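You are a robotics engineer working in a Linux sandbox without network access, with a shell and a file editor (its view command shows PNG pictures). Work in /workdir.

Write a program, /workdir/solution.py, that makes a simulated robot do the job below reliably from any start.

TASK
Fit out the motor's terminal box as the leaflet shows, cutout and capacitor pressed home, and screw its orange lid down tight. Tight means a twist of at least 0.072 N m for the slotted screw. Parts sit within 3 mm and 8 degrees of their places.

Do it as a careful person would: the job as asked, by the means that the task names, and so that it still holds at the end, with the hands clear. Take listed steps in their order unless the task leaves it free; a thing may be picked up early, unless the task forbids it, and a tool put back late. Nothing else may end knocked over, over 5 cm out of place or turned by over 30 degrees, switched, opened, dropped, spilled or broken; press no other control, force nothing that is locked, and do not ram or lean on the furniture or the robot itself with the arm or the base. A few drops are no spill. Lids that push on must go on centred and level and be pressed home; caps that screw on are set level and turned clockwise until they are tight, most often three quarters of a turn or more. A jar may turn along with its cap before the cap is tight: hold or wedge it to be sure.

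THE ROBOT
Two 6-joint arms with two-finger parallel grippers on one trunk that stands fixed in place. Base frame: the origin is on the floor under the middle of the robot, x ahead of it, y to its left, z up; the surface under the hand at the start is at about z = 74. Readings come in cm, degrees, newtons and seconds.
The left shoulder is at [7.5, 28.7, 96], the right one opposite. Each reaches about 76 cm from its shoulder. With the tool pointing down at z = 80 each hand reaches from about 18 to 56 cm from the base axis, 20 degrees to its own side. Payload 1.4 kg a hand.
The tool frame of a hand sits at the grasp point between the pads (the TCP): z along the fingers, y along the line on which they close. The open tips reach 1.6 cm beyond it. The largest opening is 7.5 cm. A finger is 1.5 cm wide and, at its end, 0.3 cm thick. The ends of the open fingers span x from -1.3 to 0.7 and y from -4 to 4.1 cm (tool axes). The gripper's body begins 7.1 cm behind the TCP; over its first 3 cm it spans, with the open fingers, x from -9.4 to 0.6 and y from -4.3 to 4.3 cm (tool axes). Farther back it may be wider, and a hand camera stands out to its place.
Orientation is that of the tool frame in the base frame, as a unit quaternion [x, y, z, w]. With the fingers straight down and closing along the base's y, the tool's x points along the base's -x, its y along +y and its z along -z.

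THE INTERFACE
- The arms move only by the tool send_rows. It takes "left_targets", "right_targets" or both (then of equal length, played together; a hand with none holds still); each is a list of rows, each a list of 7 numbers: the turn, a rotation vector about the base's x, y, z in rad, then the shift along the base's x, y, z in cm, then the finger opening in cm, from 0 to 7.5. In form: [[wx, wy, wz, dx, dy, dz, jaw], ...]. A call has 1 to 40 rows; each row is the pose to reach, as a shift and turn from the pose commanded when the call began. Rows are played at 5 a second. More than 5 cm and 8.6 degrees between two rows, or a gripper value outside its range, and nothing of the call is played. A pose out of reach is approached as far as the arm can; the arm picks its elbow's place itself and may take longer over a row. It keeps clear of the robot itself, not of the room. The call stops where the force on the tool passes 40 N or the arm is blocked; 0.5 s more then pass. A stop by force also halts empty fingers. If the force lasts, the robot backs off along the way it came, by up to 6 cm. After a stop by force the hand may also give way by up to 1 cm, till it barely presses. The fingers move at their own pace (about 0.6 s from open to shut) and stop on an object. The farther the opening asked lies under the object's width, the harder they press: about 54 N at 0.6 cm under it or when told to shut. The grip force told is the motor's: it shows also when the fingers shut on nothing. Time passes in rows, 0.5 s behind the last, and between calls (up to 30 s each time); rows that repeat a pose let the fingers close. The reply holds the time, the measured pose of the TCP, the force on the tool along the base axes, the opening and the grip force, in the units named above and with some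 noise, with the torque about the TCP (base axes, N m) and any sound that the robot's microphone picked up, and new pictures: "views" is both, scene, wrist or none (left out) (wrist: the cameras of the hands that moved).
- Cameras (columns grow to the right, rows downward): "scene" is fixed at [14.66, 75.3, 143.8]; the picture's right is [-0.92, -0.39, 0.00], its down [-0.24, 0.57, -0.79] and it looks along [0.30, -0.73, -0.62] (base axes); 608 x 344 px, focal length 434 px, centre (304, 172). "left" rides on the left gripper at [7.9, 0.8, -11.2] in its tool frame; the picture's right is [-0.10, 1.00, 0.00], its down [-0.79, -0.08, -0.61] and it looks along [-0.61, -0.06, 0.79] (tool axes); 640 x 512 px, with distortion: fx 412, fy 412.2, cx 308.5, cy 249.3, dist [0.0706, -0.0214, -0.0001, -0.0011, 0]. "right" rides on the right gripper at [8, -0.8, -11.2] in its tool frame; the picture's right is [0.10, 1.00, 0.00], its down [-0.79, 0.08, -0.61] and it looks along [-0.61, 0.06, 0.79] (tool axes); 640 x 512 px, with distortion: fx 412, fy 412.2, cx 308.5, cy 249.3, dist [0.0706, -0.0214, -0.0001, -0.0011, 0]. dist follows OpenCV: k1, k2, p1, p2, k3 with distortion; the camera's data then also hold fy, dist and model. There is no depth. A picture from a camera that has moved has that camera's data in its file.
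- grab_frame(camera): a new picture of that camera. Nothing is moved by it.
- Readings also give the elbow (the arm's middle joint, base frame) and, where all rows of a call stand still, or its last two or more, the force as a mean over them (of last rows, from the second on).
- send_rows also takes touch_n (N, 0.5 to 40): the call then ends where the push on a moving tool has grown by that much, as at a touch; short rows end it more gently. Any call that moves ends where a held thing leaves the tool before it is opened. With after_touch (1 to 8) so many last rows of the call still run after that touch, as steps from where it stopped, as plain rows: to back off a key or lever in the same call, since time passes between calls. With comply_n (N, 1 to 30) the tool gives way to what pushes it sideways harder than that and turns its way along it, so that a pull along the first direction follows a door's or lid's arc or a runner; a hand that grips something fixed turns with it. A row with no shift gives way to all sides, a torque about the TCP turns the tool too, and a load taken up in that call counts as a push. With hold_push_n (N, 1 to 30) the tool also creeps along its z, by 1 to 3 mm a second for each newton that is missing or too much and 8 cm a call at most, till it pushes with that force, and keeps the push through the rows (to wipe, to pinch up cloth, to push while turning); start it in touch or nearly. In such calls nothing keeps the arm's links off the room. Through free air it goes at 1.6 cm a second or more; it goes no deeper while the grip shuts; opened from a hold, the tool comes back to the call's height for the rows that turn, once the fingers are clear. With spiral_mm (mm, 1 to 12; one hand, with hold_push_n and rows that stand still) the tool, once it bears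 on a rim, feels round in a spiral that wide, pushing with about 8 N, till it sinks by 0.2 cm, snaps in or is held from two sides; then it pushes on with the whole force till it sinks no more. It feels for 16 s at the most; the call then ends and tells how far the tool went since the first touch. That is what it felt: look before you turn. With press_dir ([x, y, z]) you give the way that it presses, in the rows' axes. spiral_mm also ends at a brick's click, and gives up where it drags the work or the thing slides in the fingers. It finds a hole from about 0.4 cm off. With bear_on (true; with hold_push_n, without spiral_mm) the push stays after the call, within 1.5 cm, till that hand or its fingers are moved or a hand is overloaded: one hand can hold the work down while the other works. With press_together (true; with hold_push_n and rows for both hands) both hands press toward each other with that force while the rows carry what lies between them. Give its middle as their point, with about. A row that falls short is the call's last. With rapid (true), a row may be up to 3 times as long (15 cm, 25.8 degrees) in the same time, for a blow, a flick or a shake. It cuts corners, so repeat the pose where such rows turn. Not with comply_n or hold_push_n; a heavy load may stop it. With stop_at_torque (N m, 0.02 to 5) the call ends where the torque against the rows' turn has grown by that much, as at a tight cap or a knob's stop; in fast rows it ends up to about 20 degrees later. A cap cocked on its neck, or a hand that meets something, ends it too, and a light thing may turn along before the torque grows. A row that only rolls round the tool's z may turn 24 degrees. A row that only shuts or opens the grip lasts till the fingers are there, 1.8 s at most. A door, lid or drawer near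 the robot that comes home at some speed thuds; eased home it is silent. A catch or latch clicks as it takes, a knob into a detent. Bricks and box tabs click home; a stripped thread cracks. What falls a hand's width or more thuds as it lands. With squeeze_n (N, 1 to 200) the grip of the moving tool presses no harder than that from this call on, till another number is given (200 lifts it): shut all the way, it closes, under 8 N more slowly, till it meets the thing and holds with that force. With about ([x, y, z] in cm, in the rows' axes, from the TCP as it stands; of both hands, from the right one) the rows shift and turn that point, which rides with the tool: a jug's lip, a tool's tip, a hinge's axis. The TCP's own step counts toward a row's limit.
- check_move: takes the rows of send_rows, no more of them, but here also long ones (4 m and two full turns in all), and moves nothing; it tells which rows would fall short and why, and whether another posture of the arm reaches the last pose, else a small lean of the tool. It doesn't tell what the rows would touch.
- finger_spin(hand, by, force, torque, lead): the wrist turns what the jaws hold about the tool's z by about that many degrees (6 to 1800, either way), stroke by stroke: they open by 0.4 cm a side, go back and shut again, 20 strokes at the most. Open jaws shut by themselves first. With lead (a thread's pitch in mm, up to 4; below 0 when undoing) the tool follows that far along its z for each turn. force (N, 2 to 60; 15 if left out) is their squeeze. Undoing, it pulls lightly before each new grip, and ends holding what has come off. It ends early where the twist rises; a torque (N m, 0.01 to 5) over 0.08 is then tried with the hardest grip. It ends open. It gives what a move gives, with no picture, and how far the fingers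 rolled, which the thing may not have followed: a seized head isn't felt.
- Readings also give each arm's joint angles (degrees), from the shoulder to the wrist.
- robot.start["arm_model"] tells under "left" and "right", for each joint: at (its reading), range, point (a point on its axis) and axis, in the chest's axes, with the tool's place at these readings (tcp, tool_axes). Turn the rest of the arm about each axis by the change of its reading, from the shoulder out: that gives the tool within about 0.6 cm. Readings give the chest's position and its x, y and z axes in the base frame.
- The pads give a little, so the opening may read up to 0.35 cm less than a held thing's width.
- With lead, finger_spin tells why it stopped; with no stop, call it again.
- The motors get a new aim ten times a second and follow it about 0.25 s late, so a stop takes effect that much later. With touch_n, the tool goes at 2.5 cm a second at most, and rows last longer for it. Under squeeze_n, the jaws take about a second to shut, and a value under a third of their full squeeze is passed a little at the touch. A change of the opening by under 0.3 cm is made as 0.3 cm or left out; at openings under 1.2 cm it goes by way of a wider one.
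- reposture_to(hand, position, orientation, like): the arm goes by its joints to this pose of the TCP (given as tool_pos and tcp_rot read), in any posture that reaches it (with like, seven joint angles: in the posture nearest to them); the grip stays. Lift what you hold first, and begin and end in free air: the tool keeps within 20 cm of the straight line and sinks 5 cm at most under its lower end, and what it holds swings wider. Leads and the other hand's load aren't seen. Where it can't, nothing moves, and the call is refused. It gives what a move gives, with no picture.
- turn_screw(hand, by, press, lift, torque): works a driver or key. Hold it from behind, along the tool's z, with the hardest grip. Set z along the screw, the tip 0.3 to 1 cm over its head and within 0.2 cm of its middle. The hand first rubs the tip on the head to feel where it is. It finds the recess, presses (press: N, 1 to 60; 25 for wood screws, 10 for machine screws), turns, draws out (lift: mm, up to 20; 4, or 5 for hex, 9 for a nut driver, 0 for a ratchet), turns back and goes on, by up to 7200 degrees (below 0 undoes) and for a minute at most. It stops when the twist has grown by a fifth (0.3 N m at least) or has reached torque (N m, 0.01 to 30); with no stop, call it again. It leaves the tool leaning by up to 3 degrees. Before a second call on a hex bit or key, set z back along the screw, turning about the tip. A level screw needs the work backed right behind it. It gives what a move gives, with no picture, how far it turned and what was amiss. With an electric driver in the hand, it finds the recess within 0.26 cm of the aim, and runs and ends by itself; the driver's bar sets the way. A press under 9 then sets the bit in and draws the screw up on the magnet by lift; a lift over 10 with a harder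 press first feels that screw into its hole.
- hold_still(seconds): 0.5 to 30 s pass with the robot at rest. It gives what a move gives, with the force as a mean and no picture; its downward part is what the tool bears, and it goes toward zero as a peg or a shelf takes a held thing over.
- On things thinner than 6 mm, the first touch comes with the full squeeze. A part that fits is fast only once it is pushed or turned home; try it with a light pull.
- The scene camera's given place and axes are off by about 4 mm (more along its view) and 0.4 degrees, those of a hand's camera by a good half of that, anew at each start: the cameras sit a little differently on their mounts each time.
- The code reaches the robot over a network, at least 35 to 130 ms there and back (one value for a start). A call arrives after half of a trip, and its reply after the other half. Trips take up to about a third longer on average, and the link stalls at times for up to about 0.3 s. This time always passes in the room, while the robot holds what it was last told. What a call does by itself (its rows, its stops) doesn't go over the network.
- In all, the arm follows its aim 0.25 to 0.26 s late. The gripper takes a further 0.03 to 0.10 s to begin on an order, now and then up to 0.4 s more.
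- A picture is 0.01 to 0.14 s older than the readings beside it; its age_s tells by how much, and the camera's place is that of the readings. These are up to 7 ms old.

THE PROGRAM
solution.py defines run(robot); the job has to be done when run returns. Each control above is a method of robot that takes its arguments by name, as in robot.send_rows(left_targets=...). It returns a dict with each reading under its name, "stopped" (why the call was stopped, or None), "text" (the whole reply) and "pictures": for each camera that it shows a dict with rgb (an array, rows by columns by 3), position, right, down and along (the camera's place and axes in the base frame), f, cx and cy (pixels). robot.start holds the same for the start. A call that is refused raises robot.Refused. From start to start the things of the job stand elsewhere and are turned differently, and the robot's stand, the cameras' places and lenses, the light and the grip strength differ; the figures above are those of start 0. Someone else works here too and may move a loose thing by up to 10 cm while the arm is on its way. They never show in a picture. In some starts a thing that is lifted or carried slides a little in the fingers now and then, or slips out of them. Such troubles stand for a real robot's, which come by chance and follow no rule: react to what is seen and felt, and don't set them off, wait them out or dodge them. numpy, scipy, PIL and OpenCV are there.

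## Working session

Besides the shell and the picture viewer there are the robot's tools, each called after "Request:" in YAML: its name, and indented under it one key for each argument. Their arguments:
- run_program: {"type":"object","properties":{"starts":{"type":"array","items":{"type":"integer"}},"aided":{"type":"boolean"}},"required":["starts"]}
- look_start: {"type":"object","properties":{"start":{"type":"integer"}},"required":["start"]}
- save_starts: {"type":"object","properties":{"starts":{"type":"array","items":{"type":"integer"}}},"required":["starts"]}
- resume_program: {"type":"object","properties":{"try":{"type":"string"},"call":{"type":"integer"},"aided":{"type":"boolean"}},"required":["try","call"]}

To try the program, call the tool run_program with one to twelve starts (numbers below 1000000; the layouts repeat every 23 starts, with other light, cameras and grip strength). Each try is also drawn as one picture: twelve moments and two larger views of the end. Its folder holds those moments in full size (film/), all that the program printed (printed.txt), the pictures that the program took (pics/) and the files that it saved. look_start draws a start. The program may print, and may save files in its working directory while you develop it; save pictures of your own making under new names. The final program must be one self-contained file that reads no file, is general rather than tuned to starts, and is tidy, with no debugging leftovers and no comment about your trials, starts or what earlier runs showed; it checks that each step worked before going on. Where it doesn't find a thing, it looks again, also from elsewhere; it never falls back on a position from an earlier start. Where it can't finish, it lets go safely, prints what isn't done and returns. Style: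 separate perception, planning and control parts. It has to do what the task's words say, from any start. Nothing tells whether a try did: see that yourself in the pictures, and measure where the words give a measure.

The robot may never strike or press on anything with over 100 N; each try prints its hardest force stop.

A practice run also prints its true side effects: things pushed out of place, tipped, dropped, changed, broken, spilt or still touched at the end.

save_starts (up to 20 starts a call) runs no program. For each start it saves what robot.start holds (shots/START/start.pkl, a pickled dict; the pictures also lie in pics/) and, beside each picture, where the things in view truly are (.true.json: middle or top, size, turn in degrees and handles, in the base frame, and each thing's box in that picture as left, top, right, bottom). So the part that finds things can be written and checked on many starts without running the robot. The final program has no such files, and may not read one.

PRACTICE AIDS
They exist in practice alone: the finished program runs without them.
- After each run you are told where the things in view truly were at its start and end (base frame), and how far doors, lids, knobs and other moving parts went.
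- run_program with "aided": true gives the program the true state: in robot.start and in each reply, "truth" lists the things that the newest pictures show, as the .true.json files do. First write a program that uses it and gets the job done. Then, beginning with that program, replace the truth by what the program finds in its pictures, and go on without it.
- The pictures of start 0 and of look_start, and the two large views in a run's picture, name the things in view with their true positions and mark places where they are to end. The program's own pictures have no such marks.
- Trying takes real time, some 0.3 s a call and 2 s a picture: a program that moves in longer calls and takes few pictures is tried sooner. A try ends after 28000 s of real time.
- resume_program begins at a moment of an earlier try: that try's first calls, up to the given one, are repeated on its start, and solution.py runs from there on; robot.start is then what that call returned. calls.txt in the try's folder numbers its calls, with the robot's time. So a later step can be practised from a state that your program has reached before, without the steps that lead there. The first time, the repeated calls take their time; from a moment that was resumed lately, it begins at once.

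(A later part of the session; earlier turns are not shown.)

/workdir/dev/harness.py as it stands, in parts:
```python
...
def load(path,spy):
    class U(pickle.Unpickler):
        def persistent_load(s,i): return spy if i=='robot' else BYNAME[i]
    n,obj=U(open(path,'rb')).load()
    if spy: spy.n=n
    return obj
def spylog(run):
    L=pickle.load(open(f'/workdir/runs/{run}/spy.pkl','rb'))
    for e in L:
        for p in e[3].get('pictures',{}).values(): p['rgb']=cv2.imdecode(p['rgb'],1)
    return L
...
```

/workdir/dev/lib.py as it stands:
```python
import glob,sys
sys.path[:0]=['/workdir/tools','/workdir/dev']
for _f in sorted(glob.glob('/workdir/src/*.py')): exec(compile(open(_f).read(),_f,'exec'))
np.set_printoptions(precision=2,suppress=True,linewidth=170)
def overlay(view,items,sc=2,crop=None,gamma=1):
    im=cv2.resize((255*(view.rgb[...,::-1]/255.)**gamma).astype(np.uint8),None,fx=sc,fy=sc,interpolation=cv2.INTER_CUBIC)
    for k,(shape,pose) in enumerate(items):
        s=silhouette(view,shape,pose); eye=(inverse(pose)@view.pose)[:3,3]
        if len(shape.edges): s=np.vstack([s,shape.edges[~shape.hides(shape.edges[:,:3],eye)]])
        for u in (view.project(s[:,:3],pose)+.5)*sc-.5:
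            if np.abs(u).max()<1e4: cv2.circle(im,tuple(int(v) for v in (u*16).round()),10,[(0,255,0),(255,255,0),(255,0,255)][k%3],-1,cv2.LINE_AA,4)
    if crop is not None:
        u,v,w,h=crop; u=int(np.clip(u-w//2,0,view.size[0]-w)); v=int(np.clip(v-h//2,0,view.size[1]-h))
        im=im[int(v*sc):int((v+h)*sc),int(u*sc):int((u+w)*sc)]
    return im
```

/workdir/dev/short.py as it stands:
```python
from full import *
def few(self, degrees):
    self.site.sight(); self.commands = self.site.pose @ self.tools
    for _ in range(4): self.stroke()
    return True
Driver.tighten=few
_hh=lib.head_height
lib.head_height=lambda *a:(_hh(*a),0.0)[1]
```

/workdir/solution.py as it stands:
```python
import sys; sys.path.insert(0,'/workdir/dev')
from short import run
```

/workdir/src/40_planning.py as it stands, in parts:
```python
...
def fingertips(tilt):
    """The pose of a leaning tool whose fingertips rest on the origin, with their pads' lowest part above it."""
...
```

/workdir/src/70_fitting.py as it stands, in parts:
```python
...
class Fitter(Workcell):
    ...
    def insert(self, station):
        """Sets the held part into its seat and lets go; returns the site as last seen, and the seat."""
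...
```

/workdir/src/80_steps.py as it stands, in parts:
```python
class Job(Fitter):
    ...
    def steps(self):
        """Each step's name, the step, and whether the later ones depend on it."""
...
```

```bash
cd /workdir; cat src/40_planning.py
```

```text
# ======================================================================================
# Planning: what is in the way, free paths, viewpoints, grasps and regrasps.
# ======================================================================================

FAR, BENCH_SPARE, BENCH_RISE = 4.0, 1.2, 2.5
STROKE_OPENING, STROKE_LIFT = 1.8, 1.5
JOINT_REACH = np.array([40.0, 40.0, 35.0, 22.0, 16.0, 10.0])


class Obstacle:
    """A cuboid whose edges along its z may be rounded, as far as to a cylinder."""

    def __init__(self, pose, half, rounding=0.0):
        self.pose, self.half, self.rounding = pose, np.array(half, float), rounding
        self.extent = np.abs(pose[:3, :3]) @ self.half

    def distance(self, points):
        out = np.abs((points - self.pose[:3, 3]) @ self.pose[:3, :3]) - self.half
        section = out[:, :2] + self.rounding
        side = np.linalg.norm(np.maximum(section, 0), axis=1) + np.minimum(section.max(1), 0) - self.rounding
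        return np.hypot(np.maximum(side, 0), np.maximum(out[:, 2], 0)) + np.minimum(np.maximum(side, out[:, 2]), 0)


def bounds(pose, points):
    low, high = np.min(points, 0), np.max(points, 0)
    return Obstacle(pose @ frame(pos=(low + high) / 2), (high - low) / 2)


def part_obstacles(part, pose):
    if part is CAPACITOR:
        return [Obstacle(pose @ frame(rx(90), (0, -0.2, 0)), (1.5, 1.5, 3.1), 1.5)]
    return [bounds(pose, solid) for solid in part.shape.solids] if part is LID else [bounds(pose, part.shape.points)]


def motor_obstacles(box):
    def barrel(y0, y1, radius):
        return Obstacle(box @ frame(rx(90), (0, (y0 + y1) / 2, -8.3)), (radius, radius, (y1 - y0) / 2), radius)

    things = [barrel(-7, 7, 5.7), barrel(7, 10, 5.0), barrel(-9.6, -7, 3.6), barrel(-11.8, -9, 0.8)]
    things += [bounds(box, MOTOR_FOOT)] + [bounds(box, s) for s in BOX.solids]
    things += [Obstacle(box @ shift(x, y, -1.2), (0.6, 0.6, 1.2), 0.6) for x, y, _ in HOLES]
    things += [bounds(box, cuboid(-0.9, 0.9, -1.1, 1.1, -0.6, 0) + SOCKET)]
    for side in (-1, 1):
        things += [bounds(box, cuboid(x - 0.25, x + 0.25, side, side * 1.8, 0, 2.1) + CLIPS) for x in (-1.65, 1.65)]
    return things


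STAND = [
    bounds(np.eye(4), PLATFORM.points),
    Obstacle(shift(-3, 0, 130), (4, 4, 42), 4),
    Obstacle(shift(5, 0, 60), (9, 9, 27), 9),
]


def ball_grid(xs, ys, z, radius):
    return [(x, y, z, radius) for x in xs for y in ys]


def hand_balls(name, opening):
    """Spheres (x, y, z, radius) in the tool's frame that stand for the fingers, the gripper and its camera."""
    sections, balls = np.vstack([FINGER, FINGER_ROOT[1:]])[::-1], []
    for z in (1.37, 1.0, 0.55, 0.0, -0.7, -1.5, -2.4, -3.5, -4.8, -6.2):
        back, front, thick = (np.interp(z, sections[:, 0], sections[:, k]) for k in (1, 2, 3))
        count = int(np.ceil((front - back - thick) / max(0.45, 0.9 * thick))) + 1
        xs = np.linspace(back + thick / 2, front - thick / 2, count)
        balls += ball_grid(xs, np.array([-1, 1]) * (opening + thick) / 2, z, thick / 2 * (1 if z > -1 else 1.25))
    balls += ball_grid(np.linspace(-8.3, -0.5, 4), np.linspace(-3.3, 3.3, 4), -8.5, 1.9)
    camera = CAMERA_MOUNT[name][:3, 3] - CAMERA_MOUNT[name][:3, 2]
    balls += [(*camera, 2.4), (-4.4, 0, -12.5, 3.7), (-4.4, 0, -16.6, 4.0)]
    return np.array(balls + ball_grid((0.8, 2.8, 4.8), (camera[1] / 2,), -12.0, 1.1))


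def carried_balls(part, grip):
    axes = [np.linspace(a, b, int((b - a) / 1.6) + 2) for a, b in zip(part.low, part.high)]
    points = np.stack(np.meshgrid(*axes), -1).reshape(-1, 3)
    return np.c_[apply(grip, points), np.full(len(points), 0.1)]


def place_balls(arm, postures, balls):
    """Centres and radii of the hand's spheres and then the arm's, for an array of postures."""
    tool, axes, joints = arm.chain(postures)
    shoulder, elbow, pitch, wrist = (joints[:, k] for k in (1, 2, 3, 4))
    links = [wrist + 4.5 * axes[:, 4], pitch] + [pitch + t * (elbow - pitch) for t in (0.2, 0.4, 0.6, 0.8, 1)]
    links += [shoulder + t * (elbow - shoulder) for t in (0.7, 0.45, 0.2)]
    radii = np.r_[balls[:, 3], 3.3, 4.5, 4, 4, 4.5, 5, 5, 4, 4, 4]
    return np.concatenate([apply(tool, balls[:, :3]), np.stack(links, 1)], 1), radii


def arm_obstacles(arm, posture, opening):
    """An arm at rest, for the other one to keep away from."""
    tool, _, joints = arm.chain(posture)
    things = [bounds(tool, cuboid(-9.4, 1, -3 - opening / 2, 3 + opening / 2, -20, TIP_Z))]
    things += [bounds(tool, cuboid(0, 11, -3, 3, -14.5, -9.5))]
    for a, b in zip(joints[1:4], joints[2:5]):
        turn = Rotation.align_vectors([b - a], [Z])[0].as_matrix()
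        things.append(Obstacle(frame(turn, (a + b) / 2), (5.5, 5.5, np.linalg.norm(b - a) / 2 + 5), 5.5))
    return things


class Space:
    """The room in which one arm may move."""

    def __init__(self, arm, obstacles, floor=TABLE_Z):
        self.arm, self.name, self.obstacles, self.floor = arm, arm.name, STAND + list(obstacles), floor

    def distance(self, points, reach):
        """How far points are from the nearest obstacle, where that is less than reach."""
        gap = np.full(len(points), float(reach))
        low, high = points.min(0) - reach, points.max(0) + reach
        for thing in self.obstacles:
            centre = thing.pose[:3, 3]
            if np.all(centre + thing.extent > low) and np.all(centre - thing.extent < high):
                near = np.flatnonzero(np.abs(points[:, 2] - centre[2]) < thing.extent[2] + reach)
                near = near[np.all(np.abs(points[near, :2] - centre[:2]) < thing.extent[:2] + reach, 1)]
                gap[near] = np.minimum(gap[near], thing.distance(points[near]))
        return gap

    def gaps(self, postures, balls):
        """The clearance of each of the hand's spheres, then of the arm's, for each posture."""
        centres, radii = place_balls(self.arm, postures, balls)
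        gap = self.distance(centres.reshape(-1, 3), FAR + 5).reshape(centres.shape[:2])
        gap = np.minimum(gap, centres[..., 2] - self.floor)
        hand = slice(0, len(balls))
        for own in (centres[:, -1:], centres[:, -2:-1], centres[:, -3:-2], self.arm.base - 2 * Z):
            gap[:, hand] = np.minimum(gap[:, hand], np.linalg.norm(centres[:, hand] - own, axis=2) - 5.5)
        return np.minimum(gap - radii, FAR)[:, :-1]

    def clearance(self, postures, balls):
        return self.gaps(np.atleast_2d(postures), balls).min(1)

    def strain(self, postures):
        """A cost that grows towards the joints' limits and a straight elbow; infinite beyond them."""
        room = self.arm.room(postures)
        bend = np.degrees(postures[..., 2] - JOINT_LOW[2])
        cost = (np.maximum(12 - room, 0) / 6) ** 2 + (np.maximum(30 - bend, 0) / 15) ** 2
        return np.where(room > 3, cost, np.inf)

    def work_cost(self, tools, opening, touch=0.1):
        """The cost of working at these tool poses; only the fingertips may come as close as touch."""
        postures = self.arm.solve(tools)
        cost = self.strain(postures)
        open_ = np.flatnonzero(np.isfinite(cost))
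        if len(open_):
            balls = hand_balls(self.name, opening)
            need = np.r_[np.interp(balls[:, 2], (-7, -2, 0.5), (0.6, 0.3, touch)), np.full(9, 1.0)]
            spare = (self.gaps(postures[open_], balls) - need) / (need + 0.3 - touch)
            least = spare.min(1)
            cost[open_] += np.where(least > 0, 1.5 * np.maximum(1 - least, 0) ** 2, np.inf)
        return cost


def resampled(path, step):
    """Postures at even steps along a path, with its two ends."""
    way = np.r_[0, np.cumsum(np.linalg.norm(np.diff(path, axis=0) * JOINT_REACH, axis=1))]
    at = np.linspace(0, way[-1], int(way[-1] / step) + 2)
    return np.stack([np.interp(at, way, angles) for angles in np.transpose(path)], 1)


def between(a, b):
    return resampled([a, b], 1.5)[1:]


class Route:
    """The search for postures from start to goal that keep a margin, except near these two."""

    def __init__(self, space, start, goal, balls, margin, rng):
        self.space, self.balls, self.margin, self.rng = space, balls, margin, rng
        self.ends = np.array([start, goal])
        self.at_ends = space.clearance(self.ends, balls) - 0.15

    def free_count(self, steps):
        """How many of these postures are free before the first that is not."""
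        away = np.linalg.norm((steps[:, None] - self.ends) * JOINT_REACH, axis=2)
        need = np.minimum(self.margin, (self.at_ends + 0.06 * self.margin * away).min(1))
        for begin in range(0, len(steps), 12):
            blocked = self.space.clearance(steps[begin : begin + 12], self.balls) < need[begin : begin + 12]
            if blocked.any():
                return begin + blocked.argmax()
        return len(steps)

    def grow(self, tree, target):
        """Extends a tree of paths towards a posture; returns the share of the way that it got."""
        path = min(tree, key=lambda p: np.linalg.norm((p[-1] - target) * JOINT_REACH))
        steps = between(path[-1], target)
        count = self.free_count(steps)
        if count:
            tree.append(np.vstack([path, steps if count == len(steps) else steps[: count * 2 // 3 + 1]]))
        return count / len(steps)

    def straightened(self, path):
        """A path with as few detours of any joint as random short cuts leave."""
        for _ in range(80):
            i, j = np.sort(np.clip(self.rng.integers(-5, len(path) + 5, 2), 0, len(path) - 1))
            joints = self.rng.random(6) < self.rng.choice([0.3, 0.7, 1.0])
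            if j - i > 2 and joints.any():
                cut = resampled(np.where(joints, np.linspace(path[i], path[j], j - i + 1), path[i : j + 1]), 1.5)
                if self.free_count(cut) == len(cut):
                    path = np.vstack([path[:i], cut, path[j + 1 :]])
        return path

    def find(self, rounds):
        trees = [[end[None]] for end in self.ends]
        if self.grow(trees[0], self.ends[1]) == 1:
            return self.ends
        low, high = self.space.arm.limits()
        low, high = np.minimum(low + 0.07, self.ends.min(0)), np.maximum(high - 0.07, self.ends.max(0))
        for k in range(rounds):
            own, other, spread = trees[k % 2], trees[1 - k % 2], self.rng.choice([0.15, 0.4, 0.9])
            target = np.clip(self.ends[k % 2] + self.rng.normal(0, spread, 6) - (0, spread, 0, 0, 0, 0), low, high)
            if self.grow(own, target) > 0 and self.grow(other, own[-1][-1]) == 1:
                return resampled(self.straightened(np.vstack([trees[0][-1], trees[1][-1][-2::-1]])), 2.8)
        return None


def plan_path(space, start, goal, balls, rng):
    for margin, rounds in ((3.0, 120), (1.8, 250), (0.9, 400)):
        path = Route(space, start, goal, balls, margin, rng).find(rounds)
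        if path is not None:
            return path
    return None


Grasps = collections.namedtuple("Grasps", "tool width cost")


@functools.lru_cache(maxsize=None)
def all_grasps(part):
    """All ways to hold a part: the tool's pose in the part's frame, the width and a cost for each."""
    tools, widths, costs = [], [], []
    for rank, (axis, width, centres) in enumerate(part.holds):
        across = unit(np.cross(axis, X if axis[1] else Y))
        for side in (axis, -axis):
            turns = np.array([np.cross(side, across), side, across]).T @ ry(np.arange(0, 360, 5))
            for off_centre, centre in enumerate(centres):
                for shallow, (x, z) in enumerate(part.pads):
                    tools.append(frame(turns, centre - turns @ (x, 0, z)))
                    widths += [width] * len(turns)
                    costs += [0.3 * rank + 0.4 * shallow + 0.6 * (off_centre > 0)] * len(turns)
    tools = np.vstack(tools)
    unseen = 3 * ramp(shank_in_sight(inverse(tools)), 27, 21) if part is SCREW else 0
    return Grasps(tools, np.array(widths), np.array(costs) + unseen)


def lean_cost(tools):
    """Upright tools are preferred, and those whose camera looks down on the work."""
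    lean = np.degrees(np.arccos(np.clip(-tools[..., 2, 2], -1, 1)))
    sight = np.degrees(np.arccos(np.clip(0.5 * tools[..., 2, 0] - 0.866 * tools[..., 2, 2], -1, 1)))
    return np.where(lean < 66, (lean / 40) ** 2 + (sight / 65) ** 4, np.inf)


class Station:
    """A pose at which a part is taken or left, with the jaws' spare opening and the height to come from."""

    def __init__(self, pose, spare, rise, touch=0.1):
        self.pose, self.spare, self.rise, self.touch = pose, spare, rise, touch

    def rough_costs(self, space, grasps):
        tools = self.pose @ grasps.tool
        cost = lean_cost(tools)
        open_ = np.flatnonzero(np.isfinite(cost))
        cost[open_] += space.strain(space.arm.solve(tools[open_]))
        return cost

    def costs(self, space, grasps, wanted):
        """The cost of each wanted grasp here, with the straight way up from it."""
        cost = np.where(wanted, self.rough_costs(space, grasps), np.inf)
        for width in np.unique(grasps.width):
            opening = min(width + self.spare, FULL_OPENING)
            for height, weight in ((0, 1.0), (self.rise, 0.3), (self.rise / 3, 0.0)):
                open_ = np.flatnonzero(np.isfinite(cost) & (grasps.width == width))
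                more = space.work_cost(shift(z=height) @ self.pose @ grasps.tool[open_], opening, self.touch)
                cost[open_] += np.where(np.isfinite(more), weight * np.minimum(more, 99), np.inf)
        return cost


def on_bench(part, pose):
    return Station(pose, BENCH_SPARE, BENCH_RISE, -0.05 if part is SCREW else 0.15)


def bench_stops(part, rests, space, clutter, box, count=12):
    """Stations at some free places of the bench that are easy to reach, in every direction that fits."""
    steps, core = np.arange(-36, 37, 2), min(part.radius, part.high[0] + 1.5)
    places = np.array([(x, y, 0) for x in steps for y in steps]) + (*box[:2, 3], TABLE_Z + 1)
    places = places[clutter.bare_around(places, int(core) + 3)]
    room = space.distance(places, 20)
    reach = np.min([np.linalg.norm((places - base)[:, :2], axis=1) for base in ARM_BASE.values()], 0)
    merit = np.where(room > core + 1.5, np.minimum(room - core, 10) - 0.3 * np.abs(reach - 35), -np.inf)
    poses, body = [], carried_balls(part, np.eye(4))[:, :3]
    for _ in range(count):
        if np.isfinite(merit).any():
            place = places[merit.argmax()]
            merit[np.linalg.norm(places - place, axis=1) < 7] = -np.inf
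            poses += [part.resting(rest, place, yaw) for yaw in range(0, 360, 30) for rest in rests]
    return [on_bench(part, pose) for pose in poses if space.distance(apply(pose, body), 3).min() > 1.5]


class Move:
    """One pick and place: by which hand, with which grasp, and whereto. The jaws come with the tool at a pose in
    the part's frame; if that is askew, they turn the part as they shut and it ends with another grip."""

    def __init__(self, hand, tool, width, target, final, cost):
        self.hand, self.tool, self.width, self.target, self.final, self.cost = hand, tool, width, target, final, cost
        self.grip, self.opening, self.askew, self.sink = inverse(tool), min(width + BENCH_SPARE, FULL_OPENING), False, 0.0


def plan_moves(part, source, goals, stops, spaces, bias=0.0):
    """The cheapest chain of moves from a station to one of the goals, by way of stops on the bench if needed."""
    grasps = all_grasps(part)
    own = np.tile(grasps.cost + 4.0, len(spaces))
    everything = np.ones(len(own), bool)

    def exact(station, wanted):
        return np.concatenate([station.costs(s, grasps, w) for s, w in zip(spaces, np.split(wanted, len(spaces)))])

    def move(column, target, final, cost):
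        hand, index = divmod(column, len(grasps.cost))
        return Move(spaces[hand].name, grasps.tool[index], grasps.width[index], target, final, cost)

    take = exact(source, everything) + own + bias
    at_goals = np.array([exact(goal, everything) for goal in goals])
    leave = 2 * at_goals.min(0)
    if not (np.isfinite(take).any() and np.isfinite(leave).any()):
        return None
    column = int(np.argmin(take + leave))
    best = [move(column, goals[at_goals[:, column].argmin()], True, (take + leave)[column])]
    if best[0].cost < take.min() + leave.min() + 4.0:
        return best
    stops = stops()
    table = np.array([np.concatenate([s.rough_costs(space, grasps) for space in spaces]) for s in stops])
    checked = np.zeros(len(stops), bool)
    for most in (2, 3, 4):
        while len(stops):
            held, rested = [take], []
            for _ in range(most - 1):
                rested.append((held[-1] + table).min(1))
                held.append((rested[-1][:, None] + table).min(0) + own)
            column = int(np.argmin(held[-1] + leave))
            cost = (held[-1] + leave)[column]
            if not cost < best[0].cost:
                break
            moves, used = [move(column, goals[at_goals[:, column].argmin()], True, cost)], []
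            for before, at_stop in zip(held[-2::-1], rested[::-1]):
                used.append(int(np.argmin(at_stop + table[:, column])))
                column = int(np.argmin(before + table[used[-1]]))
                moves.insert(0, move(column, stops[used[-1]], False, cost))
            if checked[used].all():
                best = moves
                break
            for row in set(used):
                if not checked[row]:
                    table[row], checked[row] = exact(stops[row], np.isfinite(table[row])), True
        if np.isfinite(best[0].cost):
            return best
    return None


def skewed_pinches(thing, space, width, rng, count=25000):
    """Random ways to pinch a lying part askew with the fingertips clear of the bench: the tool's poses, the
    grips that the part ends with, and their costs."""
    part, grasps = thing.part, all_grasps(thing.part)
    level = np.flatnonzero((grasps.width == width) & (np.abs((thing.pose @ grasps.tool)[:, 2, 1]) < 0.3))
    if not len(level):
        return (np.zeros((0, 4, 4)),) * 2 + (np.zeros(0),)
    chosen = rng.choice(level, count)
    square, (tilt, yaw) = thing.pose @ grasps.tool[chosen], rng.uniform(-1, 1, (2, count))
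    facing, pivot = rz(heading(square[:, :3, 1].T)), apply(square, [Z])[:, 0]
    most = (18, 28) if part is LID else (58, 50)
    turn = rz(most[1] * yaw) @ facing @ ry(most[0] * tilt) @ np.swapaxes(facing, 1, 2)
    tools = frame(turn, pivot) @ frame(pos=-pivot) @ square
    lowest = apply(tools, finger_shape(width).points)[..., 2].min(1)
    back = frame(pos=np.outer(np.maximum(TABLE_Z - lowest, 0) / np.minimum(tools[:, 2, 2], -0.1), Z))
    tools, grips = tools @ back, inverse(grasps.tool[chosen] @ back)
    depth = apply(grips, part.holds[0][2][:1])[:, 0, 2] * (part is not LID)
    cost = grasps.cost[chosen] + 5 * tilt**2 + 5 * yaw**2 + 8 * np.maximum(depth - 1.2, 0) + lean_cost(tools) / 2
    keep = np.flatnonzero((depth < TIP_Z + 0.1) & np.isfinite(cost))
    cost = cost[keep] + space.strain(space.arm.solve(tools[keep]))
    keep, cost = keep[np.argsort(cost)], np.sort(cost)
    return tools[keep][np.isfinite(cost)], grips[keep][np.isfinite(cost)], cost[np.isfinite(cost)]


def plan_fetch(thing, stops, spaces, rng):
    """A move that brings a part which cannot be gripped squarely to a better place on the bench; or None."""
    options = []
    for space, width in itertools.product(spaces, np.unique(all_grasps(thing.part).width)):
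        tools, grips, cost = (column[:2500] for column in skewed_pinches(thing, space, width, rng))
        cost = cost + space.work_cost(tools, width, -0.05)
        crowded = Space(space.arm, space.obstacles + part_obstacles(thing.part, thing.pose))
        for opening in np.unique(np.minimum(width + np.array([1.2, 1.8, 2.6]), FULL_OPENING)):
            sink = (opening - width) / 2 * np.abs(tools[:, 2, 1])
            total = cost + opening - width
            for height in (0.3, BENCH_RISE):
                open_ = np.isfinite(total)
                total[open_] += crowded.work_cost(frame(pos=np.outer(sink[open_] + height, Z)) @ tools[open_], opening, 0.25) / 2
            options += [(total[k], space, tools[k], grips[k], width, opening, sink[k]) for k in np.argsort(total)[:8]]
    for cost, space, tool, grip, width, opening, sink in sorted(options, key=first):
        stop = easiest_stop(stops, space, grip, width) if np.isfinite(cost) else None
        if stop:
            move = Move(space.name, inverse(thing.pose) @ shift(z=sink) @ tool, width, stop, False, cost)
            move.grip, move.opening, move.askew, move.sink = grip, opening, True, sink
            return move
    return None


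def easiest_stop(stops, space, grip, width):
    """The station at which a part that is held like this is best set down, upright if possible; or None."""
    grasp = Grasps(inverse(grip)[None], np.array([width]), [0])
    costs = [stop.costs(space, grasp, True)[0] + 3 * (stop.pose[2, 2] < 0.9) for stop in stops]
    return stops[int(np.argmin(costs))] if np.isfinite(costs).any() else None


def any_way_up(stop, part, grip, width):
    """A station near a stop at which an upright tool brings a part down to the bench, however it is held."""
    tool = frame(rz(heading((stop.pose @ inverse(grip))[:3, 1]) - 90) @ DOWN, stop.pose[:3, 3])
    lowest = apply(tool, np.vstack([apply(grip, part.shape.points), finger_shape(width).points]))[:, 2].min()
    return Station(shift(z=TABLE_Z + 0.2 - lowest) @ tool @ grip, 0.5, stop.rise, -0.2)


def viewpoints(space, target, distances, rng, steepest, judge=None, count=5000, keep=300):
    """Postures from which the hand's camera has a free view of a point, each with a cost; judge may add to
    the costs of the camera's poses."""
    slant, around, spin = steepest * np.sqrt(rng.random(count)), *rng.uniform(0, 360, (2, count))
    camera = rz(around) @ ry(180 - slant) @ rz(spin)
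    sight = camera @ unit(Z - 0.27 * Y)
    distance = rng.uniform(*distances, count)
    eyes = target - sight * distance[:, None]
    postures = space.arm.solve(frame(camera, eyes) @ inverse(CAMERA_MOUNT[space.name]))
    cost = space.strain(postures) + (np.degrees(np.arccos(-sight[:, 2])) / steepest) ** 2 + distance / distances[1]
    cost += judge(frame(camera, eyes)) if judge else 0
    keep = np.argsort(cost)[: min(keep, np.isfinite(cost).sum())]
    if not len(keep):
        return postures[:0], cost[:0]
    postures, cost, eyes = postures[keep], cost[keep], eyes[keep]
    way = target + (eyes - target)[:, None] * np.linspace(0.2, 1, 12)[:, None]
    in_sight = space.distance(way.reshape(-1, 3), 2).reshape(len(eyes), -1).min(1) > 1.2
    good = in_sight & (space.clearance(postures, hand_balls(space.name, FULL_OPENING)) > 2.5)
    return postures[good], cost[good]


def spread_out(postures, cost, count, used=()):
    """Some of the postures, as unlike each other and the used ones as can be had cheaply."""
    chosen = list(used)
    for _ in range(min(count, len(postures))):
        apart = np.linalg.norm(postures[:, None] - np.array(chosen), axis=2).min(1) if chosen else 0
        chosen.append(postures[np.argmax(apart - 0.25 * cost)])
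    return chosen[len(used) :]


def tour(postures, start):
    left = list(postures)
    while left:
        start = left.pop(int(np.argmin(np.linalg.norm((np.array(left) - start) * JOINT_REACH, axis=1))))
        yield start


def in_sight(view, camera, points, box):
    """Which points on the bench a camera with this view's lens would show clearly."""
    local, eye = apply(inverse(camera), points), camera[:3, 3]
    distance = np.linalg.norm(local, axis=1)
    clear = (local[:, 2] > 1) & (distance < 55) & (eye[2] - points[:, 2] > 0.55 * distance)
    clear &= view.sees(view.lens(local), 20)
    into_box = inverse(box)
    clear[clear] = ~PLATFORM.hides(points[clear], eye, -1.5)
    clear[clear] = ~MOTOR.hides(apply(into_box, points[clear]), apply(into_box, [eye])[0], -1.5)
    return clear


def plan_sweep(spaces, lenses, views, points, box, rng, times=2, most=16):
    """Postures for each arm from which, together with the views so far, the points are all seen often enough."""
    wanted = np.full(len(points), times) - sum(in_sight(view, view.pose, points, box).astype(int) for view in views)
    options = []
    for space in spaces:
        postures = np.radians(rng.uniform((-110, -45, 40, 0, -50, -110), (110, 55, 130, 85, 50, 110), (2500, 6)))
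        postures = postures[space.strain(postures) < 1]
        postures = postures[space.clearance(postures, hand_balls(space.name, FULL_OPENING)) > 2.5][:350]
        cameras = space.arm.forward(postures) @ CAMERA_MOUNT[space.name]
        options += [(space.name, q, in_sight(lenses[space.name], c, points, box)) for q, c in zip(postures, cameras)]
    chosen = {space.name: [] for space in spaces}
    for _ in range(most):
        gains = np.array([seen for _, _, seen in options]) @ np.maximum(wanted, 0) ** 2
        if gains.max() < 6:
            break
        name, posture, seen = options.pop(int(gains.argmax()))
        chosen[name].append(posture)
        wanted = wanted - seen
    return chosen


def fingertips(tilt):
    """The pose of a leaning tool whose fingertips rest on the origin, with their pads' lowest part above it."""
    rot = DOWN @ ry(tilt)
    corners = np.array([(x, 0, z) for z, *edges, _ in FINGER[:2] for x in edges]) @ rot.T
    along = np.interp(tilt, (-45, -20, -8, 0, 8, 20, 43), (0.57, 0.4, 0.2, 0, -0.3, -0.5, -0.8))
    pad = rot @ (along, 0, np.interp(tilt, (20, 43), (TIP_Z, 1.2)))
    return frame(rot, (-pad[0], 0, -corners[:, 2].min()))


def plan_press(spaces, top, newtons, opening):
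    """The arm and the tool's pose for pressing on a pose's origin; None if there is none. Fingers that are
    not shut stand on both sides of its y axis."""
    yaws = [yaw for yaw in range(0, 360, 10) if not opening or abs(wrap(yaw - 90, 180)) <= 30]
    tools = top @ np.array([frame(rz(yaw)) @ fingertips(tilt) for yaw in yaws for tilt in range(-40, 31, 5)])
    point, options = top[:3, 3], []
    for space in spaces:
        postures = space.arm.solve(tools)
        give = space.arm.give(postures, point, newtons)
        cost = lean_cost(tools) + space.strain(postures + give) + 3 * np.linalg.norm(give, axis=1)
        for height in (0.3, 3.0):
            cost += space.work_cost(shift(z=height) @ tools, opening)
        options.append((cost.min(), space.name, tools[cost.argmin()]))
    cost, name, tool = min(options, key=first)
    return (name, tool) if np.isfinite(cost) else None


def plan_strokes(spaces, hole):
    """The arm and the tool's poses for the longest clockwise turn of a screw's head; None if it is too short."""
    yaws, options = np.arange(720, 0, -5), [(10, None)]
    for space in spaces:
        for tilt in range(-70, 46, 5):
            tools = frame(rz(yaws), hole) @ fingertips(tilt)
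            cost = sum(space.work_cost(shift(z=z) @ tools[:72], STROKE_OPENING, 0.1) for z in (0.3, STROKE_LIFT))
            smooth = np.abs(np.diff(space.arm.solve(tools), axis=0, prepend=0)).max(1) < 0.3
            runs, count = ndimage.label(np.tile(np.isfinite(cost), 2) & smooth)
            for run in (np.flatnonzero(runs == k + 1)[:40] for k in range(count)):
                merit = 5 * (len(run) - 1) / (1 + 0.02 * cost[run % 72].mean() + 0.1 * (tilt > 0) + 0.03 * max(-45 - tilt, 0))
                options.append((merit, (space.name, tools[run])))
    return max(options, key=first)[1]


class Doubt:
    """Guesses at how far a held part truly is from where the pictures put it, which is least sure along the line
    of sight. Each touch-down that is stopped makes some of them less likely."""

    def __init__(self, sight, rng, count=2500):
        self.errors = rng.normal(0, 0.04, (count, 3)) + 0.11 * rng.standard_t(3, (count, 1)) * sight
        self.weights = np.full(count, 1 / count)

    def stopped_at(self, offset, ledges):
        truly = offset + self.errors
        aside = np.linalg.norm(truly[:, :2], axis=1)
        on_ledge = sum(np.exp(-0.5 * ((truly[:, 2] - ledge) / 0.06) ** 2) for ledge in ledges)
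        jammed = (truly[:, 2] < max(ledges)) & (aside < 0.2)
        self.weights *= (0.15 + ramp(aside, 0.03, 0.12)) * on_ledge + 0.08 * jammed + 0.004
        self.weights /= self.weights.sum()

    def aim(self, rng):
        """The seeming offset at which the part most likely is right over its seat."""
        tried = self.errors[rng.choice(len(self.errors), 150, p=self.weights)]
        near = np.exp(-np.sum((tried[:, None, :2] - self.errors[:, :2]) ** 2, 2) / (2 * 0.06**2)) * self.weights
        best = near[near.sum(1).argmax()]
        return -best @ self.errors / best.sum()
```

```bash
cd /workdir; cat src/25_parts.py; sed -n 1,25p src/10_geometry.py
```

```text
# ======================================================================================
# The parts: how they rest, how they are held and where they belong in the box's frame.
# ======================================================================================

FLAT_RESTS = [np.eye(3), ry(90), rx(90), rx(180)]


class Part:
    """A hold is (closing axis, width, points of the part that may lie between the pads); a mark is
    (point, normal, colour); areas bound the part's size in a picture, in square cm."""

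    def __init__(self, name, shape, areas, marks, rests, holds, pads, seat, turns=(0, 180), feet=0.0):
        self.name, self.shape, self.areas, self.marks, self.holds, self.pads = name, shape, areas, marks, holds, pads
        self.rests = [frame(r, (0, 0, TABLE_Z + feet - (shape.points @ r[2]).min())) for r in rests]
        self.seats = [frame(rz(turn), seat) for turn in turns]
        self.low, self.high = shape.points.min(0), shape.points.max(0)
        self.radius = np.linalg.norm(self.high - self.low) / 2

    def resting(self, rest, place, yaw):
        return frame(rz(yaw), (place[0], place[1], 0)) @ self.rests[rest]

    def yaw_range(self, rest):
        """After how many degrees about the vertical the resting part looks the same."""
        return 180 if len(self.seats) > 1 and abs(self.rests[rest][2, 2]) > 0.9 else 360


def face_marks(half, top, others, places):
    """Marks on the six faces of a brick; those along its y have several."""
    marks = [(side * half[1] * Y, side * Y, others) for side in (-1, 1)]
    for normal, colour in ((Z, top), (-Z, others), (X, others), (-X, others)):
        marks += [(normal * half + y * Y, normal, colour) for y in places]
    return marks


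def cutout_marks():
    pins = [((0, y, -1.08) + 0.17 * normal, normal, "brass") for y in (-0.5, 0.5) for normal in (X, -X, Y, -Y, -Z)]
    return face_marks((0.8, 1.0, 0.65), "white", "black", (-0.4, 0, 0.4)) + pins


def capacitor_marks():
    marks = [(1.5 * ry(turn) @ Z + y * Y, ry(turn) @ Z, "white") for turn in (-60, 0, 60) for y in (-2, 2)]
    for side, colour in ((-1, "black"), (1, "white")):
        marks += [((x, 2.9 * side, z), side * Y, colour) for x in (-0.15, 0.15) for z in (-0.6, -0.3, 0)]
    return marks


SMALL_PADS = [(-0.15, 0.75), (0.0, 1.05), (0.1, 1.3)]
BLOCK = Part("terminal block", block_shape(), (3, 14), face_marks((0.8, 1.9, 0.75), "brass", "white", (-1.5, 0, 1.5)),
             FLAT_RESTS, [(Y, 3.8, [(0, 0, 0)]), (X, 1.6, [(0, 0, 0)]), (Z, 1.5, [(0, 0, 0)])],
             SMALL_PADS, PEGS + (0, 0, 0.75))
CUTOUT = Part("thermal cutout", cutout_shape(), (1.6, 8), cutout_marks(),
              FLAT_RESTS, [(Y, 2.0, [0.1 * Z, -0.2 * Z]), (X, 1.6, [0.1 * Z, -0.2 * Z])],
              SMALL_PADS, SOCKET + (0, 0, 0.65))
CAPACITOR = Part("capacitor", capacitor_shape(), (7, 30), capacitor_marks(),
                 [np.eye(3)], [(ry(roll) @ X, 2.9, [0 * Y, -0.4 * Y, 0.4 * Y]) for roll in (0, -12, 12, -24, 24, -36, 36)],
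                 [(-0.25, 0.85), (-0.2, 1.05)], CLIPS + (0, 0.24, 1.48), turns=(0,), feet=-0.08)
GROMMET = Part("grommet", grommet_shape(), (1.6, 8), face_marks((0.71, 0.7, 0.94), "black", "black", (-0.3, 0, 0.3)),
               FLAT_RESTS, [(Y, 1.4, [(0, 0, 0.1)]), (X, 2.1, [(0, 0, 0.1)])],
               SMALL_PADS, (0, BOX_WALL / 2 - BOX_Y, -0.96))
LID = Part("lid", lid_shape(), (35, 260), [],
           [np.eye(3)], [(X, 2 * HOOD_X, [(0, y, 1.9) for y in (0, -1.5, 1.5)])],
           [(-0.3, 0.5), (0.0, 1.0)], (0, 0, 0), feet=LID_LIP)
SCREW = Part("screw", screw_shape(), (0.25, 2.2), [],
             [ry(81)], [(Y, 2 * HEAD_RADIUS, [(0, 0, HEAD_HEIGHT / 2)])],
             [(-0.1, 1.25), (0.15, 1.25)], (0, 0, 0), turns=range(0, 360, 10))
FITTINGS = (BLOCK, CUTOUT, CAPACITOR, GROMMET)
PARTS = FITTINGS + (LID, SCREW)
CLOSED_BOX = Shape(LID.shape.solids + WALLS.solids, [LID.shape.edges, rectangle(0, 0, 0.0, 5.215, 6.415, 0.3)], 0.3)


class Seating:
    """How a part goes in. By heights above its seat: where a miss is stopped, below which it is surely in, down
    to where a trial is commanded, from where it is lowered, and down to where the fingers have room. Then the
    push that it gets while held (N), whether it has to snap home, and how exactly it has to be set along the
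    box's y, where nothing guides it."""

    def __init__(self, ledges, inside, trial, above, release=0.0, push=3.0, snaps=False, slack=np.inf):
        self.ledges, self.inside, self.trial, self.above, self.release = ledges, inside, trial, above, release
        self.push, self.snaps, self.slack = push, snaps, slack


SEATINGS = {
    BLOCK: Seating((1.1,), 0.5, 0.45, 3.2, push=6),
    CUTOUT: Seating((0.6,), 0.33, -0.05, 3.1, push=18, snaps=True),
    CAPACITOR: Seating((1.6,), 1.2, 0.95, 3.0, release=0.8, push=0, snaps=True, slack=0.1),
    GROMMET: Seating((1.9, 1.6), 1.25, 0.95, 3.0, push=9),
    LID: Seating((LID_LIP,), 0.2, -0.3, 3.0, slack=0.06),
    SCREW: Seating((SHANK_LENGTH, SHANK_LENGTH - LID_PLATE), 0.98, 0.6, 3.0, release=0.9, push=0),
}
LID_PLAY, SCREW_STANDS, SCREW_SEATED, THREAD_PITCH = 0.12, 0.56, 0.05, 0.08
SCREW_TURN = 360 * (SCREW_STANDS - SCREW_SEATED) / THREAD_PITCH
import collections
import contextlib
import copy
import functools
import itertools

import cv2
import numpy as np
from scipy import ndimage
from scipy.optimize import least_squares, linear_sum_assignment
from scipy.spatial import ConvexHull
from scipy.spatial.transform import Rotation

# ======================================================================================
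# Geometry. Lengths are in cm; poses are 4 x 4 matrices.
# ======================================================================================

HANDS = ("left", "right")
DOWN = np.diag([-1.0, 1.0, -1.0])
X, Y, Z = np.eye(3)
TABLE_Z = 74.0


def axis_turn(axis, angle):
    """Rotation matrices about a coordinate axis, for an angle or an array of them (rad)."""
```

```bash
cd /workdir; cat > src/00_header.txt <<'EOF'
"""Fits out a motor's terminal box as its leaflet shows, and screws the lid down.

The terminal block goes onto its pegs, the thermal cutout into its socket, the capacitor into its clips and the
grommet into the notch; then the lid is set on and its four screws are turned tight with the fingertips.

The file has five parts: geometry, models of the things, perception, planning, and control with the job's steps.
"""

EOF
cat > tools/build.py <<'EOF'
import glob,sys
src=open('/workdir/src/00_header.txt').read()+''.join(open(f).read() for f in sorted(glob.glob('/workdir/src/*.py')))
open(sys.argv[1] if len(sys.argv)>1 else '/workdir/solution.py','w').write(src)
print(len(src.splitlines()),'lines')
EOF
cat > tools/mode.sh <<'EOF'
#!/bin/bash
printf "import sys; sys.path.insert(0,'/workdir/dev')\nfrom $1 import run\n" > /workdir/solution.py
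EOF
chmod +x tools/mode.sh; python tools/build.py /workdir/tmp/built.py
python - <<'EOF'
import re
p='/workdir/dev/harness.py'; s=open(p).read()
s=s.replace("    if spy: spy.n=n\n","    if spy: spy.n=n\n    cl=getattr(obj,'clutter',None)\n    if cl is not None and 'known' in cl.__dict__: cl.explained={MOTOR: cl.__dict__.pop('known')}\n")
open(p,'w').write(s)
EOF
for s in 27 33; do echo == $s; grep -n "TROUBLE\|stopped\|Stopped\|force" runs/063_start$s/log.txt | cut -c1-330 | head -12; done; tail -5 runs/063_start27/printed.txt | cut -c1-600
```

```text
2722 lines
== 27
18:  [92 t=186.4] stopped in row 13 (left hand): the force on the tool passed its limit at 40 N (the readings are from after the stop); the commanded pose is now the measured one
19:[93 t=187] TROUBLE stopped in row 13 (left hand): the force on the tool passed its limit at 40 N (the readings are from after the stop); the commanded pose is now the measured one
177:[472 t=840] TROUBLE the screw is not in its place
== 33
197:  [569 t=1047.9] stopped in row 1 (left hand): the force on the tool passed its limit at 40 N (the readings are from after the stop); the commanded pose is now the measured one
198:[570 t=1049] TROUBLE stopped in row 1 (left hand): the force on the tool passed its limit at 40 N (the readings are from after the stop); the commanded pose is now the measured one
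199:Trying again: stopped in row 1 (left hand): the force on the tool passed its limit at 40 N (the readings are from after the stop); the commanded pose is now the measured one.
  File "numpy/random/_common.pyx", line 433, in numpy.random._common.check_constraint
ValueError: high - low < 0

0:127 1:183 2:290 3:384 4:439 5:513 6:561 7:610 8:707 cpu 94
2 ['93:stopped in row 13 (left hand): the force on ', '472:the screw is not in its place']
```

```bash
cd /workdir; sed -n 25,192p src/10_geometry.py
```

```text
    """Rotation matrices about a coordinate axis, for an angle or an array of them (rad)."""
    angle = np.asarray(angle, float)
    out = np.zeros(angle.shape + (3, 3))
    i, j = (axis + 1) % 3, (axis + 2) % 3
    out[..., axis, axis] = 1
    out[..., i, i] = out[..., j, j] = np.cos(angle)
    out[..., j, i] = np.sin(angle)
    out[..., i, j] = -np.sin(angle)
    return out


def rx(degrees):
    return axis_turn(0, np.radians(degrees))


def ry(degrees):
    return axis_turn(1, np.radians(degrees))


def rz(degrees):
    return axis_turn(2, np.radians(degrees))


def exp_rot(vector):
    return cv2.Rodrigues(np.asarray(vector, float))[0]


def log_rot(matrix):
    return Rotation.from_matrix(matrix).as_rotvec()


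def frame(rot=np.eye(3), pos=(0, 0, 0)):
    rot, pos = np.asarray(rot, float), np.asarray(pos, float)
    out = np.zeros(np.broadcast_shapes(rot.shape[:-2], pos.shape[:-1]) + (4, 4))
    out[..., :3, :3] = rot
    out[..., :3, 3] = pos
    out[..., 3, 3] = 1
    return out


def shift(x=0.0, y=0.0, z=0.0):
    return frame(pos=(x, y, z))


def inverse(pose):
    rot = np.swapaxes(pose[..., :3, :3], -1, -2)
    return frame(rot, -(rot @ pose[..., :3, 3:])[..., 0])


def apply(pose, points):
    return np.asarray(points, float) @ np.swapaxes(pose[..., :3, :3], -1, -2) + pose[..., None, :3, 3]


def twist(pose):
    """A pose as six numbers: its rotation vector, then its position."""
    return np.r_[log_rot(pose[:3, :3]), pose[:3, 3]]


def from_twist(values):
    return frame(exp_rot(values[:3]), values[3:6])


def angle_between(pose_a, pose_b):
    cosine = (np.sum(pose_a[..., :3, :3] * pose_b[..., :3, :3], axis=(-1, -2)) - 1) / 2
    return np.degrees(np.arccos(np.clip(cosine, -1, 1)))


def heading(vector):
    return np.degrees(np.arctan2(vector[1], vector[0]))


def wrap(degrees, period=360.0):
    return (degrees + period / 2) % period - period / 2


def unit(vector):
    return vector / (np.linalg.norm(vector, axis=-1, keepdims=True) + 1e-12)


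def first(items):
    return items[0]


def nearest_rotation(matrix):
    u, _, vt = np.linalg.svd(matrix)
    return u @ vt


# ======================================================================================
# Kinematics of an arm. Joints: base turn, shoulder, elbow, wrist pitch, wrist yaw, roll.
# ======================================================================================

ARM_BASE = {"left": np.array([6.0, 30.0, 96.0]), "right": np.array([6.0, -30.0, 96.0])}
SHOULDER_OUT, UPPER_ARM, WRIST_LINK = 2.0, 26.4, 7.41
FOREARM = np.array([-6.0, 0.0, 24.5])
WRIST_TO_TCP = np.array([4.4, 0.0, 16.62])
JOINT_LOW = np.radians([-145.0, -80.0, 20.0, -88.0, -88.0, -118.0])
JOINT_HIGH = np.radians([145.0, 118.0, 175.0, 88.0, 88.0, 118.0])
JOINT_STIFFNESS = np.array([80.0, 80.0, 80.0, 10.0, 10.0, 10.0])
LINK_WEIGHTS, UNSEEN_GIVE = (14.0, 10.0, 8.5, 8.0), 0.065


class Arm:
    """An arm's model: the readings' own, or one corrected by a shift of the base and offsets of the joints."""

    def __init__(self, name, base_shift=np.zeros(3), offsets=np.zeros(6)):
        self.name, self.base, self.offsets = name, ARM_BASE[name] + base_shift, offsets

    def chain(self, q):
        """The tool's pose, the joints' axes and a point on each, for one or many postures."""
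        q = np.asarray(q, float)
        base = axis_turn(2, q[..., 0])
        shoulder = self.base + base[..., :, 0] * SHOULDER_OUT
        elbow = shoulder + (base @ axis_turn(1, q[..., 1]))[..., :, 2] * UPPER_ARM
        pitch_joint = elbow + base @ axis_turn(1, q[..., 1] + q[..., 2]) @ FOREARM
        pitched = base @ axis_turn(1, q[..., 1] + q[..., 2] + q[..., 3] - np.pi)
        wrist = pitch_joint - pitched[..., :, 2] * WRIST_LINK
        yawed = pitched @ axis_turn(0, q[..., 4])
        rot = yawed @ axis_turn(2, q[..., 5]) @ DOWN
        side = base[..., :, 1]
        axes = np.stack([base[..., :, 2], side, side, side, pitched[..., :, 0], yawed[..., :, 2]], -2)
        points = np.stack([self.base + 0 * wrist, shoulder, elbow, pitch_joint, wrist, wrist], -2)
        return frame(rot, wrist + rot @ WRIST_TO_TCP), axes, points

    def forward(self, q):
        return self.chain(q)[0]

    def jacobian(self, q):
        """Rows: the tool's turn (rad), then the TCP's shift (cm), for each joint."""
        tool, axes, points = self.chain(q)
        return np.vstack([axes.T, np.cross(axes, tool[:3, 3] - points).T])

    def give(self, q, point, newtons):
        """How far the joints give when a point of the tool pushes down with this force."""
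        _, axes, points = self.chain(q)
        return -newtons * np.cross(axes, point - points)[..., 2] / 100 / JOINT_STIFFNESS

    def error(self, q):
        """The true joint angles less those read: the offsets, and the links' sag under their own weight."""
        tool, _, points = self.chain(q)
        centres = [*(points[1:4] + points[2:5]) / 2, apply(tool, [(-3.5, 0, -11)])[0]]
        sags = [self.give(q, c, w) * (np.arange(6) < n) for c, w, n in zip(centres, LINK_WEIGHTS, (2, 3, 4, 6))]
        return self.offsets + UNSEEN_GIVE * sum(sags)

    def solve(self, tool):
        """Elbow-up joint angles for one or many tool poses; the elbow is straight where out of reach."""
        rot = tool[..., :3, :3]
        wrist = tool[..., :3, 3] - rot @ WRIST_TO_TCP - self.base
        turn = np.arctan2(wrist[..., 1], wrist[..., 0])
        local = axis_turn(2, -turn) @ rot @ DOWN
        pitch = np.arctan2(local[..., 0, 2], local[..., 2, 2])
        out = np.hypot(wrist[..., 0], wrist[..., 1]) - SHOULDER_OUT + WRIST_LINK * np.sin(pitch)
        up = wrist[..., 2] + WRIST_LINK * np.cos(pitch)
        fore = np.linalg.norm(FOREARM)
        bend = np.arccos(np.clip((out**2 + up**2 - UPPER_ARM**2 - fore**2) / (2 * UPPER_ARM * fore), -1, 1))
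        shoulder = np.arctan2(out, up) - np.arctan2(fore * np.sin(bend), UPPER_ARM + fore * np.cos(bend))
        elbow = bend + np.arctan2(-FOREARM[0], FOREARM[2])
        yaw = -np.arcsin(np.clip(local[..., 1, 2], -1, 1))
        roll = np.arctan2(local[..., 1, 0], local[..., 1, 1])
        return np.stack([turn, shoulder, elbow, pitch + np.pi - shoulder - elbow, yaw, roll], -1)

    def limits(self):
        return JOINT_LOW + np.maximum(self.offsets, 0), JOINT_HIGH + np.minimum(self.offsets, 0)

    def room(self, q):
        """Degrees left to the nearest joint limit; negative where the posture is impossible."""
        low, high = self.limits()
        return np.degrees(np.minimum(q - low, high - q).min(-1))
```

```bash
cd /workdir/dev; cat > calls.py <<'EOF'
from harness import *
import sys
run=sys.argv[1]; a,b=int(sys.argv[2]),int(sys.argv[3])
for n,k,kw,q,tag in spylog(run):
    if a<=n<=b:
        h=next((x for x in HANDS if x+'_targets' in kw),kw.get('hand',kw.get('camera')))
        if k=='grab_frame': print(n,'look',h); continue
        rows=np.array(kw.get(h+'_targets',[[0]*7]))
        print(n,k[:4],h,f"t{q['time']:.0f}",len(rows),'last',rows[-1],'pos',q[h+'_tool_pos'],'F',q[h+'_force'],'o',q[h+'_opening'],'q',np.round(np.array(q[h+'_joint angles'])[[0,1,3,4,5,6]]).astype(int).tolist(),(q['stopped'] or '')[:30],{a:b for a,b in kw.items() if 'targets' not in a and a not in('hand','like','position','orientation')} or '')
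EOF
python calls.py 063_start27 86 96; echo; python calls.py 063_start33 560 574; grep -n "hardest\|side eff" -A3 ../runs/063_start27/printed.txt | head
```

```text
86 send left t178 2 last [ 0.02  0.02  0.   -0.22  0.24 -1.1   0.  ] pos [47.83, 0.56, 89.36] F [1.7, -2.5, 7.8] o 3.68 q [33, 56, 41, 69, 93, 33]  
87 send left t179 2 last [-0.03 -0.03 -0.    0.21 -0.45  1.96  0.  ] pos [47.71, 0.53, 89.47] F [-4.2, 2.7, 0.0] o 3.68 q [33, 56, 41, 69, 93, 33]  
88 send left t180 1 last [0.  0.  0.  0.  0.  0.  4.3] pos [47.72, 0.51, 89.5] F [0.9, -1.7, 0.1] o 4.29 q [34, 56, 41, 69, 93, 33]  {'squeeze_n': 200}
89 send left t182 4 last [-0.    0.   -0.   -0.15 -0.02  3.34  4.3 ] pos [50.64, -1.56, 94.07] F [-0.4, 0.0, -2.6] o 4.29 q [34, 58, 27, 71, 93, 33]  
90 send left t183 2 last [0.  0.  0.  0.  0.  0.  4.3] pos [50.61, -1.38, 93.49] F [-10.8, 7.1, -6.2] o 4.29 q [33, 58, 29, 70, 93, 33]  
91 look left
92 send left t186 20 last [-0.74 -0.58  0.61 23.06 22.98 14.51  7.5 ] pos [63.21, 3.78, 100.52] F [3.6, -1.1, 0.8] o 7.48 q [20, 55, 31, 46, 83, 41] stopped in row 13 (left hand): 
93 repo left t187 1 last [0 0 0 0 0 0 0] pos [63.21, 3.8, 100.17] F [5.7, -2.2, 2.1] o 7.48 q [20, 55, 31, 47, 83, 41]  
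94 send left t192 20 last [-0.69  0.67  1.05  0.   28.87 -3.61  7.5 ] pos [63.21, 32.46, 96.96] F [-5.9, -0.9, -2.2] o 7.48 q [-13, 52, 44, 60, 67, 89]  
95 send left t195 11 last [ -0.24   0.4    0.26  -3.11   3.11 -13.74   7.5 ] pos [60.17, 35.73, 83.07] F [1.9, -0.2, 0.1] o 7.48 q [-18, 65, 48, 63, 63, 101]  
96 look left

560 send left t1025 15 last [ 0.    0.   -0.    0.01 -0.01 -1.75  1.8 ] pos [45.79, 4.8, 90.62] F [0.7, -0.6, 0.4] o 1.77 q [43, 48, 58, 76, 134, 95]  
561 look left
562 send left t1026 1 last [0. 0. 0. 0. 0. 0. 0.] pos [45.86, 4.88, 90.8] F [1.4, -0.6, 2.7] o 0.76 q [43, 47, 59, 76, 135, 95]  {'squeeze_n': 200}
563 send left t1031 20 last [ 0.02 -0.03 -1.75  0.04  0.95  0.18  0.  ] pos [45.88, 5.73, 90.95] F [-2.5, 0.3, -0.4] o 0.76 q [27, 18, 110, 8, 73, -15]  {'stop_at_torque': 0.12}
564 send left t1034 14 last [ 0.01 -0.01 -1.13  0.59  0.26 -0.1   0.  ] pos [46.28, 6.03, 90.72] F [-1.7, -0.3, -0.5] o 0.76 q [20, 49, 56, 79, 44, -96]  {'stop_at_torque': 0.12}
565 send left t1035 1 last [0.  0.  0.  0.  0.  0.  1.8] pos [46.34, 6.01, 90.71] F [1.1, -0.8, 0.7] o 1.77 q [20, 49, 56, 79, 44, -96]  {'squeeze_n': 200}
566 send left t1040 20 last [-0.02  0.02  1.57 -0.74 -0.54  1.85  1.8 ] pos [45.77, 5.7, 92.15] F [1.2, 0.4, 0.0] o 1.77 q [32, 16, 110, 9, 95, 7]  
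567 send left t1043 15 last [-0.01  0.02  1.31  0.12 -0.68 -0.18  1.8 ] pos [45.84, 5.02, 92.35] F [0.4, -1.5, -0.6] o 1.77 q [43, 47, 56, 79, 135, 95]  
568 send left t1047 15 last [ 0.    0.    0.    0.01 -0.01 -1.75  1.8 ] pos [45.76, 4.79, 90.6] F [1.7, -1.6, 1.3] o 1.77 q [43, 48, 58, 76, 135, 95]  
569 send left t1048 1 last [0. 0. 0. 0. 0. 0. 0.] pos [45.85, 4.86, 90.83] F [0.0, 0.0, 0.8] o 0.76 q [43, 48, 58, 77, 135, 96] stopped in row 1 (left hand):  {'squeeze_n': 200}
570 repo left t1049 1 last [0 0 0 0 0 0 0] pos [45.82, 4.85, 90.81] F [-1.1, 0.1, -1.1] o 0.76 q [43, 48, 58, 77, 135, 96]  
571 send left t1050 1 last [0.   0.   0.   0.   0.   0.   1.56] pos [45.83, 4.83, 90.82] F [-0.5, 0.4, -0.2] o 1.56 q [43, 48, 58, 77, 135, 96]  {'squeeze_n': 200}
572 send left t1051 4 last [ 0.    0.   -0.   -0.04 -0.02  2.91  1.56] pos [45.81, 4.85, 93.89] F [-0.8, 2.3, -0.2] o 1.56 q [43, 48, 51, 84, 135, 96]  
573 send left t1052 2 last [0.   0.   0.   0.   0.   0.   1.56] pos [45.83, 4.84, 93.94] F [-1.3, 1.7, 0.2] o 1.56 q [43, 48, 51, 84, 135, 96]  
574 send left t1054 4 last [ 0.    0.01 -0.01 -0.08 -0.1  -0.64  1.8 ] pos [45.8, 4.72, 93.3] F [0.4, -1.1, 0.8] o 1.86 q [43, 48, 52, 83, 135, 95]  
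```

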